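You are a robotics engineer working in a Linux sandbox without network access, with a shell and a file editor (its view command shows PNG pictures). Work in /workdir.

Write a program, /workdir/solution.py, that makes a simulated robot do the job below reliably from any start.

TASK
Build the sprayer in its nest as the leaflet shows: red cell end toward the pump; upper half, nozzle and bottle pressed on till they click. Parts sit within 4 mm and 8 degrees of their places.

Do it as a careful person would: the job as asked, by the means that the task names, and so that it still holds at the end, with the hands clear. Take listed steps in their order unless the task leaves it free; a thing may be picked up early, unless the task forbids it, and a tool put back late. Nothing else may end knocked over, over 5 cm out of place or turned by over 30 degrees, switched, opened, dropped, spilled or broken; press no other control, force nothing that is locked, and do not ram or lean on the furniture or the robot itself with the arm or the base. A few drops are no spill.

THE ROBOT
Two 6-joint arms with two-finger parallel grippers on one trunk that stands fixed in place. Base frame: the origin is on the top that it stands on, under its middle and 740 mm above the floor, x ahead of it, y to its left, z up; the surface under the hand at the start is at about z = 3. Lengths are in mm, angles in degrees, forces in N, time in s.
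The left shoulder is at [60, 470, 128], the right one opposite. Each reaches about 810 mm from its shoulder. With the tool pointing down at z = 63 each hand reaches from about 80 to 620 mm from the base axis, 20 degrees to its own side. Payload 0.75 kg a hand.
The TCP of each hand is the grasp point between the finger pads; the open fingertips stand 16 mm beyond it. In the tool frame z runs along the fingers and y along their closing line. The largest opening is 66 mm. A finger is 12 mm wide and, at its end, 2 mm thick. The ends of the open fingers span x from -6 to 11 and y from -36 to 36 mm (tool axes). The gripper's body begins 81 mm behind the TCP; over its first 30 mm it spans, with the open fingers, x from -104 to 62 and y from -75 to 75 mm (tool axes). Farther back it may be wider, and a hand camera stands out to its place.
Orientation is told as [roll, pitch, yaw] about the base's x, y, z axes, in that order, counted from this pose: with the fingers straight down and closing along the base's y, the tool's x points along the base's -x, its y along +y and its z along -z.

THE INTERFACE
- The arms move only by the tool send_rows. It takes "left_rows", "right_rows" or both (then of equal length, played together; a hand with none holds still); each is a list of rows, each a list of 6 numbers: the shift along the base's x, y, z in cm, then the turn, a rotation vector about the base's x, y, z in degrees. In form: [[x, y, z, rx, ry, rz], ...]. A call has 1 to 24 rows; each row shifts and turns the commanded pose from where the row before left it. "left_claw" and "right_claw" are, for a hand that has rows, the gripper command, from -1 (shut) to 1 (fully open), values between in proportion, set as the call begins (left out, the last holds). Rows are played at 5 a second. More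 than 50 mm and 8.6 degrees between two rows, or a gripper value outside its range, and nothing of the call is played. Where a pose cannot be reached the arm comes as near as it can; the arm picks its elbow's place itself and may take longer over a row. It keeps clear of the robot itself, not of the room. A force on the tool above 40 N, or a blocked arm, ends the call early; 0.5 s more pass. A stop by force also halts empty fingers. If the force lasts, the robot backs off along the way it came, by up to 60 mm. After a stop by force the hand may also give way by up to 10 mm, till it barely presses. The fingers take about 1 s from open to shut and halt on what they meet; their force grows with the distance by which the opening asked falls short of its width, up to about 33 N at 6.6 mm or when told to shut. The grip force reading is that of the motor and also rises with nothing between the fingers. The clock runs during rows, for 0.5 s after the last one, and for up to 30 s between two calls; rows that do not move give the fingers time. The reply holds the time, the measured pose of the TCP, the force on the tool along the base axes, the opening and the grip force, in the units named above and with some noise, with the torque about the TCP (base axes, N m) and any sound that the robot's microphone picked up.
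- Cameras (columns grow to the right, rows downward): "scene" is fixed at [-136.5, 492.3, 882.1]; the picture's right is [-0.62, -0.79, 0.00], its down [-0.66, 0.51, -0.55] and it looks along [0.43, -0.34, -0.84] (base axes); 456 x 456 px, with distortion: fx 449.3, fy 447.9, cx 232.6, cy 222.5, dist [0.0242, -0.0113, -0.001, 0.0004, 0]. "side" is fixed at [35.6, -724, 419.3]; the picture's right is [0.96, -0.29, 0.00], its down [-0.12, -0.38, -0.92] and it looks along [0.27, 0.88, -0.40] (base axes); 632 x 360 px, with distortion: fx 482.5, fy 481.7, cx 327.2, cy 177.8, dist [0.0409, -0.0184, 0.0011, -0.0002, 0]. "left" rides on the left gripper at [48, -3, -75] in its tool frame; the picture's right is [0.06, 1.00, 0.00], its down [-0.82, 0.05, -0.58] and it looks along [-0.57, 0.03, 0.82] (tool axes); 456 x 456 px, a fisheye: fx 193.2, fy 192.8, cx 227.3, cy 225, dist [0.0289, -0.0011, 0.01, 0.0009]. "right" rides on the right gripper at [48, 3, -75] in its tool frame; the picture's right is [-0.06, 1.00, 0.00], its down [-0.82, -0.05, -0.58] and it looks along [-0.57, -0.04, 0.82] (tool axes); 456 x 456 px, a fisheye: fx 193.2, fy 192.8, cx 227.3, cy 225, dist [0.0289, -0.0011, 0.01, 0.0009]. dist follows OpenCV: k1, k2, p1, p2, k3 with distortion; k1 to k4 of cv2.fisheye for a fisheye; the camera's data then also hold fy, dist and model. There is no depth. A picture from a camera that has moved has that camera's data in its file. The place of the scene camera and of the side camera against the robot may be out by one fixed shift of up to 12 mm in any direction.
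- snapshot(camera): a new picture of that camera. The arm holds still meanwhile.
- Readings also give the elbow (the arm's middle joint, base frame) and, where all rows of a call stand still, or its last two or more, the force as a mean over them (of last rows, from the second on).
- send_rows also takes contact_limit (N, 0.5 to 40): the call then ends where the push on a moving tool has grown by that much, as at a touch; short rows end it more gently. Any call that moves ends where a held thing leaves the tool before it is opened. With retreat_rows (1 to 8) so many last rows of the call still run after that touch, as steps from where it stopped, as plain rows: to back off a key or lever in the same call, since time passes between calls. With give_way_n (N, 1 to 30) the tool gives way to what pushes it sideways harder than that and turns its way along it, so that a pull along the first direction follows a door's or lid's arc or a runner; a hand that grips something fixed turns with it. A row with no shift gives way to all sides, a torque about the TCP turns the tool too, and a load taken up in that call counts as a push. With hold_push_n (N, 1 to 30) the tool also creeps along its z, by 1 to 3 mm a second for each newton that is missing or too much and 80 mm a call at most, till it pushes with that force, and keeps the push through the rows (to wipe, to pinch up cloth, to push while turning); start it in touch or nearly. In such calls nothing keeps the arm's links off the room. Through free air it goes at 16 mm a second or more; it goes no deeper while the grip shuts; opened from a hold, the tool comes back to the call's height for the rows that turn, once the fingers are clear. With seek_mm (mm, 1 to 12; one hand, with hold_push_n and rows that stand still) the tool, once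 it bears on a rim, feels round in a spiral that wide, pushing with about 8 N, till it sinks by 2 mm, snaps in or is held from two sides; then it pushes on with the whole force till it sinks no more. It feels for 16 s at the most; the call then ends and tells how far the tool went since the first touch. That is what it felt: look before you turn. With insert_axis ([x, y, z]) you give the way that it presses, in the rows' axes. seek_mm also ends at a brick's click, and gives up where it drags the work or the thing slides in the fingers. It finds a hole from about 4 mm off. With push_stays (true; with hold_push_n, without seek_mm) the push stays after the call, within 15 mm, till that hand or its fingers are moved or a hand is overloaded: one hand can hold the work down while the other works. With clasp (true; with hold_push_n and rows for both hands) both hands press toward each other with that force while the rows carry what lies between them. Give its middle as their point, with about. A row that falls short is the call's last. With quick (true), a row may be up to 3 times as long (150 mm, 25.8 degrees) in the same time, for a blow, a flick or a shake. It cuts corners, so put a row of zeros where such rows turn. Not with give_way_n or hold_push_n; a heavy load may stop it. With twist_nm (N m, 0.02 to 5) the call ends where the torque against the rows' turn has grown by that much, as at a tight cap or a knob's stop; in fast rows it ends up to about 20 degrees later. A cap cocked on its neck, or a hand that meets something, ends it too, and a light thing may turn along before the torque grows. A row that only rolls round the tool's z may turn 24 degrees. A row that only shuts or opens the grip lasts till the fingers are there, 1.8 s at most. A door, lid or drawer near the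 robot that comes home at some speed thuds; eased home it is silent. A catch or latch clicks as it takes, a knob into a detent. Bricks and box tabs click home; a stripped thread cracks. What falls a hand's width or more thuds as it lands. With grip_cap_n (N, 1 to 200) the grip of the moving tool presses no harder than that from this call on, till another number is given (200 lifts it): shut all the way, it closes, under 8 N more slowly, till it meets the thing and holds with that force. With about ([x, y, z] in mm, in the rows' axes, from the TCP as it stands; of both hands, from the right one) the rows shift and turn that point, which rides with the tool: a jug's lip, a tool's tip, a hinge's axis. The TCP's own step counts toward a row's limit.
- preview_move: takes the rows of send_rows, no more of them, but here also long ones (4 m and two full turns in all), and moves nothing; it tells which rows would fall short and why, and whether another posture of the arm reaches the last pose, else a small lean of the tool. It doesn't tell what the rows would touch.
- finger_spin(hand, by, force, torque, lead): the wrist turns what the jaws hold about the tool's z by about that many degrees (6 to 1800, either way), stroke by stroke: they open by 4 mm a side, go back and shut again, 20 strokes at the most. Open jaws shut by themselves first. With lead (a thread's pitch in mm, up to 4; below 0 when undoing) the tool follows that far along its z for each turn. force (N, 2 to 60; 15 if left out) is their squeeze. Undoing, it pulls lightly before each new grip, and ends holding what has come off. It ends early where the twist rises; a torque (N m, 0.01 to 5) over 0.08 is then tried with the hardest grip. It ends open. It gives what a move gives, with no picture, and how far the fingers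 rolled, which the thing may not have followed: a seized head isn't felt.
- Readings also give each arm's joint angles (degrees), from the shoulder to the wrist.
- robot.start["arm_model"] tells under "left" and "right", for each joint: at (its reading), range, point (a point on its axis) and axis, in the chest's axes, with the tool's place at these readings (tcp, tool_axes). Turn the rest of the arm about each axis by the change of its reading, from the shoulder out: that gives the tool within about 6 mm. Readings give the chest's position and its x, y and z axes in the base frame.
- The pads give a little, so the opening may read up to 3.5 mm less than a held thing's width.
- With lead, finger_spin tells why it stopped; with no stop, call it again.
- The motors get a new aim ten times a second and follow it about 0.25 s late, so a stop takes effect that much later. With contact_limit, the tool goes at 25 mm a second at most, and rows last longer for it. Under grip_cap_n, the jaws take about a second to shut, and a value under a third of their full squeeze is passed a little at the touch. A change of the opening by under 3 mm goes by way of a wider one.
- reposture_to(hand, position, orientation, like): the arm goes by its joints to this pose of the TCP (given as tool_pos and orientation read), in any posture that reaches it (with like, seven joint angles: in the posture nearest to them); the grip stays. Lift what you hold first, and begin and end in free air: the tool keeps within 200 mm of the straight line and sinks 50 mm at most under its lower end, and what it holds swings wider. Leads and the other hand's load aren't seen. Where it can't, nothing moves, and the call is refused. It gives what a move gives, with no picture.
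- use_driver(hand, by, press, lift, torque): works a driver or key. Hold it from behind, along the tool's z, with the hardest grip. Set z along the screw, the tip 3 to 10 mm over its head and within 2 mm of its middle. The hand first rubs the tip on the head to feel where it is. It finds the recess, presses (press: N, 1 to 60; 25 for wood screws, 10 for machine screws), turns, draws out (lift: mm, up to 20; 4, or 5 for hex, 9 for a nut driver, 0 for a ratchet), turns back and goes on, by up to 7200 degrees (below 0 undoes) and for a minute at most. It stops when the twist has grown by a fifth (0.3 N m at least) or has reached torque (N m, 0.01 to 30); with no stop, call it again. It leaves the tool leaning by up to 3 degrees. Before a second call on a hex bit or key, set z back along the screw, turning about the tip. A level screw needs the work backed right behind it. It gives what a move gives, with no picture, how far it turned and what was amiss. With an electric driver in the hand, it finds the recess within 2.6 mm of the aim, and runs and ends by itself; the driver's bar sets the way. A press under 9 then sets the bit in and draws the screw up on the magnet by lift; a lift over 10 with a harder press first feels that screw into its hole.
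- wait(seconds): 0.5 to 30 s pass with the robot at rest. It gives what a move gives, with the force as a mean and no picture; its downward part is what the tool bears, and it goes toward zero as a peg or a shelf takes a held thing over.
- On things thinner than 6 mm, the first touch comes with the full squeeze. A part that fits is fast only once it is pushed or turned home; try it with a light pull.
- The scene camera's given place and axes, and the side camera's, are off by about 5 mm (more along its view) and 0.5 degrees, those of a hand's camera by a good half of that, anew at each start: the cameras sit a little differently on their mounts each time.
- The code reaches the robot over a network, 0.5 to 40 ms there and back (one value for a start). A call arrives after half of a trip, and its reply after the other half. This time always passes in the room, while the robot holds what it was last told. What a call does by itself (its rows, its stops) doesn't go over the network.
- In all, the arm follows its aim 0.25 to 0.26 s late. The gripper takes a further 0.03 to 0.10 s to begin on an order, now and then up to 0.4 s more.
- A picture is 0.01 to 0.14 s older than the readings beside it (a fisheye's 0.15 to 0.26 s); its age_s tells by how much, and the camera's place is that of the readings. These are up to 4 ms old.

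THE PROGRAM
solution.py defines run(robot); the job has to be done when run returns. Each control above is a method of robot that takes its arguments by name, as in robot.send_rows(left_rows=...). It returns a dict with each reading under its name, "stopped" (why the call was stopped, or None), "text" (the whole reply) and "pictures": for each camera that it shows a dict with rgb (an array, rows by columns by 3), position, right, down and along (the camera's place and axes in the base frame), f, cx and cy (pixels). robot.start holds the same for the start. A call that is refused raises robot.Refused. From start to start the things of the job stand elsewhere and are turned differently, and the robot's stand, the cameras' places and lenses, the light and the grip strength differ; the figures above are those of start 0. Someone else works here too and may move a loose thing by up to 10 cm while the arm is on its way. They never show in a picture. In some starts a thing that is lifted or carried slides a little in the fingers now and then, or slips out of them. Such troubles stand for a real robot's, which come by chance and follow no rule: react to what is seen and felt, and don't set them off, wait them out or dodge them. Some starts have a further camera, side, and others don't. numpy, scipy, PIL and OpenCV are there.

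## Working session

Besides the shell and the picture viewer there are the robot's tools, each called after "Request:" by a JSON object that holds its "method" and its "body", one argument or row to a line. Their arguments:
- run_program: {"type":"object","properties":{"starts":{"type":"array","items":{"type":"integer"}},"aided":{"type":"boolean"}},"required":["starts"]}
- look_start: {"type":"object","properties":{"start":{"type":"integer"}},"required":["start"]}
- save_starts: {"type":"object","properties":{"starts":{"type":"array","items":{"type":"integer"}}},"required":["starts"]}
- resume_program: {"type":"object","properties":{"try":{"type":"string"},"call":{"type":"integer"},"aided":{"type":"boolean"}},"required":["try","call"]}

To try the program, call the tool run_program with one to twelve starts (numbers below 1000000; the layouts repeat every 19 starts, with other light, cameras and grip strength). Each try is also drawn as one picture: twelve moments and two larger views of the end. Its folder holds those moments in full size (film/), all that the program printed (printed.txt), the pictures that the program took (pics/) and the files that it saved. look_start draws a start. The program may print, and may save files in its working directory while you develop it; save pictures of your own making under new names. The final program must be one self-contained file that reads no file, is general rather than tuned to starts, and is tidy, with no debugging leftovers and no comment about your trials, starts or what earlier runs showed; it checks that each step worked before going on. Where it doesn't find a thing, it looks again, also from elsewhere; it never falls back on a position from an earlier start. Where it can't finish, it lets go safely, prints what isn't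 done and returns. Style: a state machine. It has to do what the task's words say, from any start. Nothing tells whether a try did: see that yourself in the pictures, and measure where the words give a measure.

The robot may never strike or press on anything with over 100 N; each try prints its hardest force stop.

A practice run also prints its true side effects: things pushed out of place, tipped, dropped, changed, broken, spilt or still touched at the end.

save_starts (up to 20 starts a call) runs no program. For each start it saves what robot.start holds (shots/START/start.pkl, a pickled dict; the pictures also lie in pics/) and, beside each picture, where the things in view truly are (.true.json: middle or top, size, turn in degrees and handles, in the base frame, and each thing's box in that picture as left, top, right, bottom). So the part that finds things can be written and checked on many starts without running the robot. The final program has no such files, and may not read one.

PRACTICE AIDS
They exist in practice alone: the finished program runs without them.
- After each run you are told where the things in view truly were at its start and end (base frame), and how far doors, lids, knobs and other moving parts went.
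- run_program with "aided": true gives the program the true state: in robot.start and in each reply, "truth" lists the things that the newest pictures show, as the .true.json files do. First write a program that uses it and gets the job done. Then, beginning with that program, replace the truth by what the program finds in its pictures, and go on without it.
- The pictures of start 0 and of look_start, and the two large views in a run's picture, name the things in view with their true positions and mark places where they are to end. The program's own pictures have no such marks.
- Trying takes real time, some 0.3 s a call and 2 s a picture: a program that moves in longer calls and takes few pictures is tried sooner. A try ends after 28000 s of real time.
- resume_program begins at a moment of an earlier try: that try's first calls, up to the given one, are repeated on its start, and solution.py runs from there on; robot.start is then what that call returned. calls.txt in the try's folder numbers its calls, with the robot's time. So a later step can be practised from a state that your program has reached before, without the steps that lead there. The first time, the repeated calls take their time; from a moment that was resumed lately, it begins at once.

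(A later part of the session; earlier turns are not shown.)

Request:
{"method": "run_program", "body": {
  "starts": [300,301,302,303,304,305,306,307,308,309,310,311]
}}

```text
start 300: the program ran to its end; ended at 604 s after 297 calls; force stops 0; side effects: sg shell is still touched; picture: runs/075_start300/film.png
truly, at the start (base frame, mm): lower housing half middle [141.0, 260.0, 8.0], turned -71.0 degrees; sprayer pump middle [200.0, -77.0, 20.0], turned 127.0 degrees; purple battery cell middle [267.0, -357.0, 7.0], turned -45.0 degrees; flanged bottle collar middle [180.0, -211.0, 20.0], turned -90.0 degrees; black-keyed switch panel middle [345.0, -174.0, 23.0], turned 0.0 degrees; muzzle plate middle [345.0, -251.0, 23.0], turned 0.0 degrees; upper housing half middle [504.0, 313.0, 10.0], turned 22.0 degrees; spray nozzle middle [284.0, -277.0, 15.0], turned 0.0 degrees; sprayer bottle middle [189.0, -272.0, 24.0], turned -90.0 degrees; sprayer leaflet middle [519.0, -96.0, 133.0], turned -86.0 degrees
truly, at the end (base frame, mm): lower housing half middle [253.0, 433.0, 57.0], turned 127.0 degrees; sprayer pump middle [200.0, -77.0, 20.0], turned 127.0 degrees; purple battery cell middle [303.0, 342.0, 7.0], turned -121.0 degrees; flanged bottle collar middle [180.0, -211.0, 20.0], turned -90.0 degrees; black-keyed switch panel middle [345.0, -174.0, 23.0], turned 0.0 degrees; muzzle plate middle [345.0, -251.0, 23.0], turned 0.0 degrees; upper housing half middle [504.0, 313.0, 10.0], turned 22.0 degrees; spray nozzle middle [284.0, -277.0, 15.0], turned 0.0 degrees; sprayer bottle middle [189.0, -272.0, 24.0], turned -90.0 degrees; sprayer leaflet middle [519.0, -96.0, 133.0], turned -86.0 degrees
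truly, parts that move: door lever turns from 0 (shut) to 40 (open) degrees: -0 at the start, -0 to -0 on the way, -0 at the end
Setback: the cell is not where it was
Setback: the cell does not lie in its seat
Setback: the lower half has left its seat
The lower half was not found.
Not done: lower half, cell, pump, collar, muzzle plate, switch panel, upper half, nozzle, bottle

start 301: the program ran to its end; ended at 653 s after 519 calls; force stops 0; side effects: none; picture: runs/075_start301/film.png
truly, at the start (base frame, mm): lower housing half middle [222.0, 252.0, 8.0], turned -76.0 degrees; sprayer pump middle [270.0, -192.0, 18.0], turned 89.0 degrees; purple battery cell middle [345.0, -112.0, 11.0], turned -134.0 degrees; flanged bottle collar middle [180.0, -211.0, 20.0], turned -90.0 degrees; black-keyed switch panel middle [345.0, -174.0, 23.0], turned 0.0 degrees; muzzle plate middle [345.0, -251.0, 23.0], turned 0.0 degrees; upper housing half middle [479.0, 363.0, 10.0], turned 97.0 degrees; spray nozzle middle [284.0, -277.0, 15.0], turned 0.0 degrees; sprayer bottle middle [189.0, -272.0, 24.0], turned -90.0 degrees; sprayer leaflet middle [521.0, -75.0, 133.0], turned -89.0 degrees
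truly, at the end (base frame, mm): lower housing half middle [234.0, 30.0, 18.0], turned -89.0 degrees; sprayer pump middle [293.0, 27.0, 28.0], turned -89.0 degrees; purple battery cell middle [195.0, 111.0, 23.0], turned -90.0 degrees; flanged bottle collar middle [267.0, -27.0, 28.0], turned -91.0 degrees; black-keyed switch panel middle [292.0, 124.0, 28.0], turned 1.0 degrees; muzzle plate middle [295.0, -68.0, 28.0], turned 1.0 degrees; upper housing half middle [234.0, 30.0, 38.0], turned -89.0 degrees; spray nozzle middle [295.0, -78.0, 27.0], turned -2.0 degrees; sprayer bottle middle [221.0, -27.0, 27.0], turned -90.0 degrees; sprayer leaflet middle [521.0, -75.0, 133.0], turned -89.0 degrees
The sprayer is built.

start 302: the program ran to its end; ended at 1284 s after 1061 calls; force stops 0; side effects: none; picture: runs/075_start302/film.png
truly, at the start (base frame, mm): lower housing half middle [277.0, 322.0, 8.0], turned -112.0 degrees; sprayer pump middle [357.0, 67.0, 20.0], turned 143.0 degrees; purple battery cell middle [440.0, -129.0, 13.0], turned -79.0 degrees; flanged bottle collar middle [280.0, -211.0, 20.0], turned -90.0 degrees; black-keyed switch panel middle [445.0, -174.0, 23.0], turned 0.0 degrees; muzzle plate middle [445.0, -251.0, 23.0], turned 0.0 degrees; upper housing half middle [527.0, 366.0, 10.0], turned -89.0 degrees; spray nozzle middle [384.0, -277.0, 15.0], turned 0.0 degrees; sprayer bottle middle [289.0, -272.0, 24.0], turned -90.0 degrees; sprayer leaflet middle [610.0, -74.0, 133.0], turned -86.0 degrees
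truly, at the end (base frame, mm): lower housing half middle [334.0, 31.0, 18.0], turned -89.0 degrees; sprayer pump middle [393.0, 26.0, 28.0], turned -89.0 degrees; purple battery cell middle [293.0, 110.0, 23.0], turned -89.0 degrees; flanged bottle collar middle [367.0, -26.0, 28.0], turned -90.0 degrees; black-keyed switch panel middle [392.0, 125.0, 28.0], turned 1.0 degrees; muzzle plate middle [394.0, -67.0, 28.0], turned 1.0 degrees; upper housing half middle [333.0, 31.0, 38.0], turned -89.0 degrees; spray nozzle middle [395.0, -76.0, 27.0], turned 0.0 degrees; sprayer bottle middle [321.0, -27.0, 27.0], turned -90.0 degrees
Setback: the muzzle plate does not go down into its groove
Setback: the muzzle plate does not go down into its groove
Setback: the muzzle plate does not go down into its groove
Setback: the upper half has not clicked
The sprayer is built.

start 303: the program ran to its end; ended at 695 s after 526 calls; force stops 0; side effects: none; picture: runs/075_start303/film.png
truly, at the start (base frame, mm): lower housing half middle [314.0, 220.0, 8.0], turned -117.0 degrees; sprayer pump middle [425.0, -482.0, 12.0], turned -144.0 degrees; purple battery cell middle [218.0, -239.0, 13.0], turned 59.0 degrees; flanged bottle collar middle [280.0, -311.0, 20.0], turned -90.0 degrees; black-keyed switch panel middle [445.0, -274.0, 23.0], turned 0.0 degrees; muzzle plate middle [445.0, -351.0, 23.0], turned 0.0 degrees; upper housing half middle [590.0, 349.0, 10.0], turned -153.0 degrees; spray nozzle middle [385.0, -377.0, 15.0], turned 0.0 degrees; sprayer bottle middle [289.0, -372.0, 24.0], turned -90.0 degrees; sprayer leaflet middle [605.0, -201.0, 133.0], turned -88.0 degrees
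truly, at the end (base frame, mm): lower housing half middle [334.0, -68.0, 18.0], turned -89.0 degrees; sprayer pump middle [394.0, -69.0, 28.0], turned -89.0 degrees; purple battery cell middle [295.0, 13.0, 23.0], turned -90.0 degrees; flanged bottle collar middle [368.0, -126.0, 28.0], turned -89.0 degrees; black-keyed switch panel middle [392.0, 25.0, 28.0], turned 1.0 degrees; muzzle plate middle [395.0, -167.0, 28.0], turned 1.0 degrees; upper housing half middle [334.0, -68.0, 38.0], turned -89.0 degrees; spray nozzle middle [395.0, -176.0, 28.0], turned 0.0 degrees; sprayer bottle middle [322.0, -126.0, 27.0], turned -89.0 degrees; sprayer leaflet middle [605.0, -201.0, 133.0], turned -88.0 degrees
truly, parts that move: door lever turns from 0 (shut) to 40 (open) degrees: -0 at the start, -0 to -0 on the way, -0 at the end
Setback: the lower half does not lie in the fingers as it should
The sprayer is built.

start 304: the program ran to its end; ended at 842 s after 611 calls; force stops 0; side effects: none; picture: runs/075_start304/film.png
truly, at the start (base frame, mm): lower housing half middle [160.0, 267.0, 8.0], turned -68.0 degrees; sprayer pump middle [370.0, -110.0, 12.0], turned -8.0 degrees; purple battery cell middle [309.0, 49.0, 15.0], turned -113.0 degrees; flanged bottle collar middle [230.0, -211.0, 20.0], turned -90.0 degrees; black-keyed switch panel middle [395.0, -174.0, 23.0], turned 0.0 degrees; muzzle plate middle [395.0, -251.0, 23.0], turned 0.0 degrees; upper housing half middle [445.0, 387.0, 10.0], turned -85.0 degrees; spray nozzle middle [334.0, -277.0, 15.0], turned 0.0 degrees; sprayer bottle middle [239.0, -272.0, 24.0], turned -90.0 degrees; sprayer leaflet middle [552.0, -105.0, 133.0], turned -88.0 degrees
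truly, at the end (base frame, mm): lower housing half middle [284.0, 30.0, 18.0], turned -89.0 degrees; sprayer pump middle [343.0, 28.0, 28.0], turned -89.0 degrees; purple battery cell middle [244.0, 109.0, 23.0], turned -89.0 degrees; flanged bottle collar middle [317.0, -28.0, 28.0], turned -91.0 degrees; black-keyed switch panel middle [341.0, 125.0, 28.0], turned 1.0 degrees; muzzle plate middle [345.0, -68.0, 28.0], turned 1.0 degrees; upper housing half middle [284.0, 30.0, 38.0], turned -89.0 degrees; spray nozzle middle [345.0, -77.0, 28.0], turned 0.0 degrees; sprayer bottle middle [271.0, -27.0, 27.0], turned -91.0 degrees; sprayer leaflet middle [552.0, -105.0, 133.0], turned -88.0 degrees
Setback: the cell is not where it was
The sprayer is built.

start 305: the program ran to its end; ended at 765 s after 557 calls; force stops 0; side effects: none; picture: runs/075_start305/film.png
truly, at the start (base frame, mm): lower housing half middle [142.0, 186.0, 8.0], turned -64.0 degrees; sprayer pump middle [96.0, -175.0, 12.0], turned 114.0 degrees; purple battery cell middle [303.0, -473.0, 7.0], turned -128.0 degrees; flanged bottle collar middle [230.0, -261.0, 20.0], turned -90.0 degrees; black-keyed switch panel middle [395.0, -225.0, 23.0], turned 0.0 degrees; muzzle plate middle [395.0, -301.0, 23.0], turned 0.0 degrees; upper housing half middle [470.0, 398.0, 10.0], turned 76.0 degrees; spray nozzle middle [334.0, -327.0, 15.0], turned 0.0 degrees; sprayer bottle middle [239.0, -322.0, 24.0], turned -90.0 degrees; sprayer leaflet middle [560.0, -91.0, 133.0], turned -92.0 degrees
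truly, at the end (base frame, mm): lower housing half middle [284.0, -19.0, 18.0], turned -89.0 degrees; sprayer pump middle [343.0, -23.0, 28.0], turned -89.0 degrees; purple battery cell middle [245.0, 60.0, 23.0], turned -89.0 degrees; flanged bottle collar middle [317.0, -77.0, 28.0], turned -90.0 degrees; black-keyed switch panel middle [342.0, 75.0, 28.0], turned 1.0 degrees; muzzle plate middle [344.0, -117.0, 28.0], turned 1.0 degrees; upper housing half middle [283.0, -19.0, 38.0], turned -90.0 degrees; spray nozzle middle [344.0, -126.0, 27.0], turned 0.0 degrees; sprayer bottle middle [271.0, -76.0, 27.0], turned -90.0 degrees; sprayer leaflet middle [560.0, -91.0, 133.0], turned -92.0 degrees
truly, parts that move: door lever turns from 0 (shut) to 40 (open) degrees: -0 at the start, -0 to -0 on the way, -0 at the end
The sprayer is built.

start 306: the program ran to its end; ended at 944 s after 727 calls; force stops 0; side effects: none; picture: runs/075_start306/film.png
truly, at the start (base frame, mm): lower housing half middle [178.0, 266.0, 8.0], turned -66.0 degrees; sprayer pump middle [124.0, -123.0, 12.0], turned 116.0 degrees; purple battery cell middle [299.0, 98.0, 15.0], turned 109.0 degrees; flanged bottle collar middle [230.0, -261.0, 20.0], turned -90.0 degrees; black-keyed switch panel middle [395.0, -225.0, 23.0], turned 0.0 degrees; muzzle plate middle [395.0, -301.0, 23.0], turned 0.0 degrees; upper housing half middle [492.0, 354.0, 10.0], turned 136.0 degrees; spray nozzle middle [334.0, -327.0, 15.0], turned 0.0 degrees; sprayer bottle middle [239.0, -322.0, 24.0], turned -90.0 degrees; sprayer leaflet middle [573.0, -178.0, 133.0], turned -93.0 degrees
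truly, at the end (base frame, mm): lower housing half middle [285.0, -19.0, 18.0], turned -90.0 degrees; sprayer pump middle [344.0, -20.0, 28.0], turned -90.0 degrees; purple battery cell middle [246.0, 64.0, 23.0], turned -94.0 degrees; flanged bottle collar middle [318.0, -77.0, 28.0], turned -91.0 degrees; black-keyed switch panel middle [345.0, 75.0, 28.0], turned 0.0 degrees; muzzle plate middle [344.0, -118.0, 28.0], turned 0.0 degrees; upper housing half middle [285.0, -19.0, 38.0], turned -90.0 degrees; spray nozzle middle [344.0, -128.0, 27.0], turned -2.0 degrees; sprayer bottle middle [272.0, -76.0, 27.0], turned -92.0 degrees; sprayer leaflet middle [573.0, -178.0, 133.0], turned -93.0 degrees
truly, parts that move: door lever turns from 0 (shut) to 40 (open) degrees: -0 at the start, -0 to -0 on the way, -0 at the end
Setback: the cell does not lie in the fingers as it should
Setback: the left arm was stopped: stopped in row 2 (right hand): the held thing left the tool; the commanded pose is now the measured one
Setback: the upper half has not clicked
The sprayer is built.

start 307: the program ran to its end; ended at 690 s after 516 calls; force stops 0; side effects: none; picture: runs/075_start307/film.png
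truly, at the start (base frame, mm): lower housing half middle [207.0, 248.0, 8.0], turned -96.0 degrees; sprayer pump middle [154.0, -172.0, 18.0], turned 110.0 degrees; purple battery cell middle [276.0, -406.0, 7.0], turned -86.0 degrees; flanged bottle collar middle [130.0, -261.0, 20.0], turned -90.0 degrees; black-keyed switch panel middle [295.0, -225.0, 23.0], turned 0.0 degrees; muzzle plate middle [295.0, -301.0, 23.0], turned 0.0 degrees; upper housing half middle [448.0, 301.0, 10.0], turned 175.0 degrees; spray nozzle middle [234.0, -327.0, 15.0], turned 0.0 degrees; sprayer bottle middle [139.0, -322.0, 24.0], turned -90.0 degrees; sprayer leaflet middle [468.0, -129.0, 133.0], turned -93.0 degrees
truly, at the end (base frame, mm): lower housing half middle [184.0, -19.0, 18.0], turned -89.0 degrees; sprayer pump middle [243.0, -19.0, 28.0], turned -89.0 degrees; purple battery cell middle [142.0, 60.0, 23.0], turned -88.0 degrees; flanged bottle collar middle [217.0, -77.0, 28.0], turned -90.0 degrees; black-keyed switch panel middle [242.0, 75.0, 28.0], turned 1.0 degrees; muzzle plate middle [244.0, -117.0, 28.0], turned 0.0 degrees; upper housing half middle [183.0, -19.0, 38.0], turned -90.0 degrees; spray nozzle middle [244.0, -127.0, 28.0], turned 0.0 degrees; sprayer bottle middle [171.0, -77.0, 27.0], turned -90.0 degrees; sprayer leaflet middle [468.0, -129.0, 133.0], turned -93.0 degrees
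The sprayer is built.

start 308: the program ran to its end; ended at 653 s after 495 calls; force stops 0; side effects: none; picture: runs/075_start308/film.png
truly, at the start (base frame, mm): lower housing half middle [136.0, 232.0, 8.0], turned -82.0 degrees; sprayer pump middle [136.0, -8.0, 20.0], turned 155.0 degrees; purple battery cell middle [240.0, -54.0, 15.0], turned 10.0 degrees; flanged bottle collar middle [180.0, -261.0, 20.0], turned -90.0 degrees; black-keyed switch panel middle [345.0, -225.0, 23.0], turned 0.0 degrees; muzzle plate middle [345.0, -301.0, 23.0], turned 0.0 degrees; upper housing half middle [389.0, 254.0, 10.0], turned -8.0 degrees; spray nozzle middle [284.0, -327.0, 15.0], turned 0.0 degrees; sprayer bottle middle [189.0, -322.0, 24.0], turned -90.0 degrees; sprayer leaflet middle [513.0, -187.0, 133.0], turned -87.0 degrees
truly, at the end (base frame, mm): lower housing half middle [234.0, -19.0, 18.0], turned -89.0 degrees; sprayer pump middle [294.0, -21.0, 28.0], turned -89.0 degrees; purple battery cell middle [194.0, 60.0, 23.0], turned -90.0 degrees; flanged bottle collar middle [268.0, -77.0, 28.0], turned -90.0 degrees; black-keyed switch panel middle [293.0, 74.0, 28.0], turned 1.0 degrees; muzzle plate middle [294.0, -118.0, 28.0], turned 0.0 degrees; upper housing half middle [234.0, -19.0, 38.0], turned -90.0 degrees; spray nozzle middle [294.0, -127.0, 28.0], turned -2.0 degrees; sprayer bottle middle [222.0, -77.0, 27.0], turned -90.0 degrees; sprayer leaflet middle [513.0, -187.0, 133.0], turned -87.0 degrees
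The sprayer is built.

start 309: the program ran to its end; ended at 991 s after 712 calls; force stops 0; side effects: none; picture: runs/075_start309/film.png
truly, at the start (base frame, mm): lower housing half middle [367.0, 294.0, 8.0], turned -101.0 degrees; sprayer pump middle [370.0, -22.0, 20.0], turned 140.0 degrees; purple battery cell middle [227.0, -377.0, 7.0], turned 74.0 degrees; flanged bottle collar middle [280.0, -211.0, 20.0], turned -90.0 degrees; black-keyed switch panel middle [445.0, -174.0, 23.0], turned 0.0 degrees; muzzle plate middle [445.0, -251.0, 23.0], turned 0.0 degrees; upper housing half middle [644.0, 303.0, 10.0], turned 29.0 degrees; spray nozzle middle [384.0, -277.0, 15.0], turned 0.0 degrees; sprayer bottle middle [289.0, -272.0, 24.0], turned -90.0 degrees; sprayer leaflet middle [634.0, -70.0, 133.0], turned -90.0 degrees
truly, at the end (base frame, mm): lower housing half middle [334.0, 30.0, 18.0], turned -89.0 degrees; sprayer pump middle [393.0, 29.0, 28.0], turned -89.0 degrees; purple battery cell middle [295.0, 110.0, 23.0], turned -90.0 degrees; flanged bottle collar middle [367.0, -27.0, 28.0], turned -90.0 degrees; black-keyed switch panel middle [393.0, 125.0, 28.0], turned 1.0 degrees; muzzle plate middle [394.0, -68.0, 28.0], turned 1.0 degrees; upper housing half middle [334.0, 31.0, 38.0], turned -90.0 degrees; spray nozzle middle [394.0, -77.0, 27.0], turned 0.0 degrees; sprayer bottle middle [322.0, -27.0, 27.0], turned -90.0 degrees
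Setback: the pump is not where it was
The sprayer is built.

start 310: the program ran to its end; ended at 919 s after 731 calls; force stops 0; side effects: none; picture: runs/075_start310/film.png
truly, at the start (base frame, mm): lower housing half middle [172.0, 238.0, 8.0], turned -101.0 degrees; sprayer pump middle [142.0, -83.0, 12.0], turned -90.0 degrees; purple battery cell middle [267.0, -75.0, 15.0], turned -67.0 degrees; flanged bottle collar middle [230.0, -261.0, 20.0], turned -90.0 degrees; black-keyed switch panel middle [395.0, -225.0, 23.0], turned 0.0 degrees; muzzle plate middle [395.0, -301.0, 23.0], turned 0.0 degrees; upper housing half middle [493.0, 312.0, 10.0], turned -157.0 degrees; spray nozzle middle [334.0, -327.0, 15.0], turned 0.0 degrees; sprayer bottle middle [239.0, -322.0, 24.0], turned -90.0 degrees; sprayer leaflet middle [577.0, -99.0, 133.0], turned -91.0 degrees
truly, at the end (base frame, mm): lower housing half middle [283.0, -19.0, 18.0], turned -90.0 degrees; sprayer pump middle [343.0, -22.0, 28.0], turned -90.0 degrees; purple battery cell middle [243.0, 60.0, 23.0], turned -89.0 degrees; flanged bottle collar middle [316.0, -77.0, 28.0], turned -90.0 degrees; black-keyed switch panel middle [342.0, 75.0, 28.0], turned 0.0 degrees; muzzle plate middle [344.0, -118.0, 28.0], turned 0.0 degrees; upper housing half middle [283.0, -20.0, 38.0], turned -89.0 degrees; spray nozzle middle [344.0, -127.0, 28.0], turned -1.0 degrees; sprayer bottle middle [271.0, -77.0, 27.0], turned -90.0 degrees; sprayer leaflet middle [577.0, -99.0, 133.0], turned -91.0 degrees
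Setback: the upper half has not clicked
The sprayer is built.

start 311: the program ran to its end; ended at 624 s after 480 calls; force stops 0; side effects: none; picture: runs/075_start311/film.png
truly, at the start (base frame, mm): lower housing half middle [104.0, 238.0, 8.0], turned -85.0 degrees; sprayer pump middle [311.0, 57.0, 12.0], turned 91.0 degrees; purple battery cell middle [255.0, 95.0, 15.0], turned 41.0 degrees; flanged bottle collar middle [130.0, -261.0, 20.0], turned -90.0 degrees; black-keyed switch panel middle [295.0, -225.0, 23.0], turned 0.0 degrees; muzzle plate middle [295.0, -301.0, 23.0], turned 0.0 degrees; upper housing half middle [420.0, 294.0, 10.0], turned -71.0 degrees; spray nozzle middle [234.0, -327.0, 15.0], turned 0.0 degrees; sprayer bottle middle [139.0, -322.0, 24.0], turned -90.0 degrees; sprayer leaflet middle [455.0, -165.0, 133.0], turned -90.0 degrees
truly, at the end (base frame, mm): lower housing half middle [184.0, -20.0, 18.0], turned -89.0 degrees; sprayer pump middle [243.0, -23.0, 28.0], turned -89.0 degrees; purple battery cell middle [145.0, 59.0, 23.0], turned -90.0 degrees; flanged bottle collar middle [217.0, -78.0, 28.0], turned -91.0 degrees; black-keyed switch panel middle [241.0, 74.0, 28.0], turned 1.0 degrees; muzzle plate middle [245.0, -118.0, 28.0], turned 1.0 degrees; upper housing half middle [184.0, -20.0, 38.0], turned -89.0 degrees; spray nozzle middle [245.0, -127.0, 27.0], turned 0.0 degrees; sprayer bottle middle [171.0, -77.0, 27.0], turned -91.0 degrees; sprayer leaflet middle [455.0, -165.0, 133.0], turned -90.0 degrees
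The sprayer is built.
```

```bash
cd /workdir && md5sum solution.py solution_075.py && ls runs/075_start300 && cat runs/075_start300/printed.txt && wc -l runs/075_start300/calls.txt && ls runs/075_start300/film && ls runs/075_start300/pics | wc -l
```

```text
9cdb49064dcc6edf920c0e560150d55b  solution.py
9cdb49064dcc6edf920c0e560150d55b  solution_075.py
calls.txt
film
film.png
pics
printed.txt
solution.py
Setback: the cell is not where it was
Setback: the cell does not lie in its seat
Setback: the lower half has left its seat
The lower half was not found.
Not done: lower half, cell, pump, collar, muzzle plate, switch panel, upper half, nozzle, bottle
297 runs/075_start300/calls.txt
00_0s.png
01_28s.png
02_56s.png
03_90s.png
04_114s.png
05_141s.png
06_196s.png
07_248s.png
08_315s.png
09_394s.png
10_496s.png
11_604s.png
186
```

View /workdir/runs/075_start300/film.png

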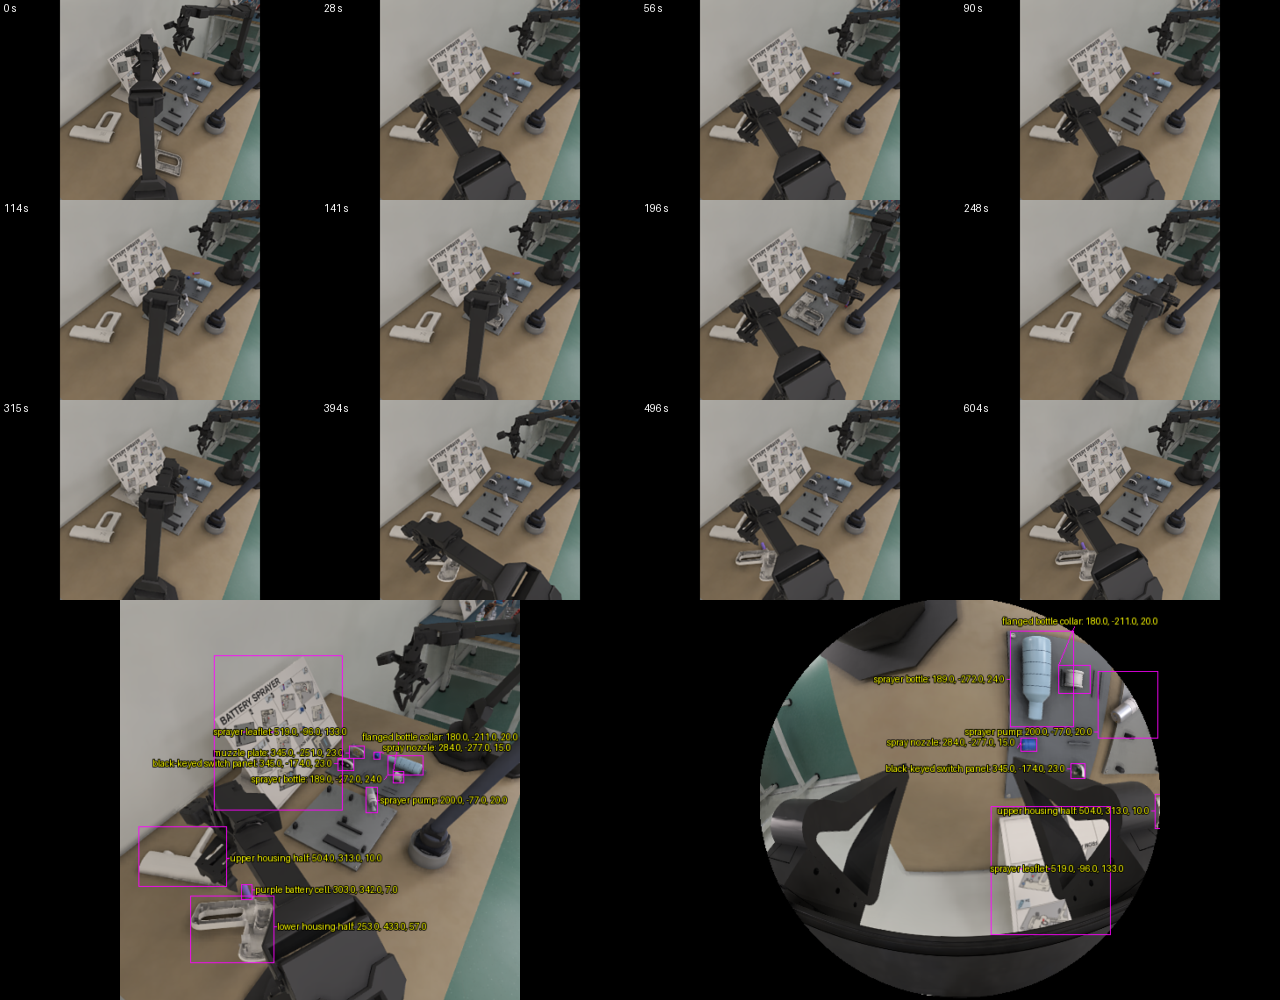

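```bash
cd /workdir && sed -n 150,297p runs/075_start300/calls.txt | cut -c1-220; ls runs/075_start300/pics | tail -120 | grep png | tr '\n' ' '
```

```text
150 269.8 s send_rows
151 271.5 s send_rows
152 271.5 s snapshot
153 277.3 s send_rows
154 277.3 s snapshot
155 280.4 s send_rows
156 280.4 s snapshot
157 285.5 s send_rows
158 285.5 s snapshot
159 287.1 s send_rows
160 288.4 s send_rows
161 291.2 s send_rows
162 291.2 s snapshot
163 295.1 s send_rows
164 300.6 s send_rows
165 301.9 s send_rows
166 301.9 s snapshot
167 307.9 s send_rows
168 308.9 s send_rows
169 314.6 s send_rows
170 314.6 s snapshot
171 316.1 s send_rows
172 317.2 s send_rows
173 319.6 s send_rows
174 319.6 s snapshot
175 322.2 s send_rows
176 322.2 s snapshot
177 326.8 s send_rows
178 330.8 s send_rows
179 330.8 s snapshot
180 335.2 s send_rows
181 340.1 s send_rows
182 340.1 s snapshot
183 345.1 s send_rows
184 345.1 s snapshot
185 350.6 s send_rows
186 353.4 s send_rows
187 353.4 s snapshot
188 356.4 s send_rows
189 358.6 s send_rows
190 358.6 s snapshot
191 361.7 s send_rows
192 366.9 s send_rows
193 366.9 s snapshot
194 372.4 s send_rows
195 375.5 s send_rows
196 375.5 s snapshot
197 378.7 s send_rows
198 378.7 s snapshot
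199 383.0 s send_rows
200 383.0 s snapshot
201 387.7 s send_rows
202 387.7 s snapshot
203 390.8 s send_rows
204 390.8 s snapshot
205 394.4 s send_rows
206 394.4 s snapshot
207 397.6 s send_rows
208 397.6 s snapshot
209 400.1 s send_rows
210 400.1 s snapshot
211 402.6 s send_rows
212 402.6 s snapshot
213 408.0 s send_rows
214 408.0 s snapshot
215 412.4 s send_rows
216 416.5 s send_rows
217 416.5 s snapshot
218 421.5 s send_rows
219 426.9 s send_rows
220 426.9 s snapshot
221 432.0 s send_rows
222 437.3 s send_rows
223 438.0 s send_rows
224 438.0 s snapshot
225 443.2 s send_rows
226 448.5 s send_rows
227 449.2 s send_rows
228 449.2 s snapshot
229 452.8 s send_rows
230 452.8 s snapshot
231 454.4 s send_rows
232 454.4 s snapshot
233 457.9 s send_rows
234 463.3 s send_rows
235 464.0 s send_rows
236 464.0 s snapshot
237 469.8 s send_rows
238 473.6 s send_rows
239 473.6 s snapshot
240 477.0 s send_rows
241 477.0 s snapshot
242 480.0 s send_rows
243 485.4 s send_rows
244 486.1 s send_rows
245 486.1 s snapshot
246 491.9 s send_rows
247 494.0 s send_rows
248 494.0 s snapshot
249 496.5 s send_rows
250 501.8 s send_rows
251 502.5 s send_rows
252 502.5 s snapshot
253 508.4 s send_rows
254 510.3 s send_rows
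255 510.3 s snapshot
256 513.9 s send_rows
257 513.9 s snapshot
258 518.4 s send_rows
259 518.4 s snapshot
260 521.3 s send_rows
261 526.5 s send_rows
262 526.5 s snapshot
263 529.8 s send_rows
264 529.8 s snapshot
265 533.0 s send_rows
266 535.6 s send_rows
267 535.6 s snapshot
268 538.5 s send_rows
269 538.5 s snapshot
270 541.7 s send_rows
271 541.7 s snapshot
272 544.5 s send_rows
273 547.6 s send_rows
274 547.6 s snapshot
275 550.8 s send_rows
276 554.5 s send_rows
277 554.5 s snapshot
278 558.4 s send_rows
279 563.7 s send_rows
280 564.4 s send_rows
281 564.4 s snapshot
282 570.2 s send_rows
283 570.2 s snapshot
284 576.0 s send_rows
285 577.1 s send_rows
286 580.3 s send_rows
287 580.3 s snapshot
288 583.5 s send_rows
289 588.9 s send_rows
290 590.0 s send_rows
291 590.0 s snapshot
292 595.7 s send_rows
293 596.4 s send_rows
294 599.4 s send_rows
295 599.4 s snapshot
296 602.5 s send_rows
297 603.5 s send_rows
142_left.png 145_right.png 149_left.png 151_left.png 163_left.png 165_left.png 169_left.png 171_left.png 180_left.png 183_left.png 185_left.png 187_left.png 191_left.png 196_right.png 201_left.png 205_left.png 207_left.png 210_right.png 214_left.png 216_left.png 220_right.png 223_left.png 226_right.png 230_left.png 232_left.png 234_left.png 236_right.png 238_right.png 241_left.png 243_left.png 245_right.png 247_right.png 249_left.png 253_right.png 256_left.png 260_right.png 265_left.png 267_left.png 269_left.png 273_right.png 277_left.png 279_left.png 283_right.png 286_left.png 291_right.png 294_left.png 296_left.png 298_left.png 302_right.png 304_right.png 307_left.png 309_left.png 311_left.png 314_right.png 318_left.png 322_right.png 324_right.png 328_left.png 333_right.png 337_left.png 
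```

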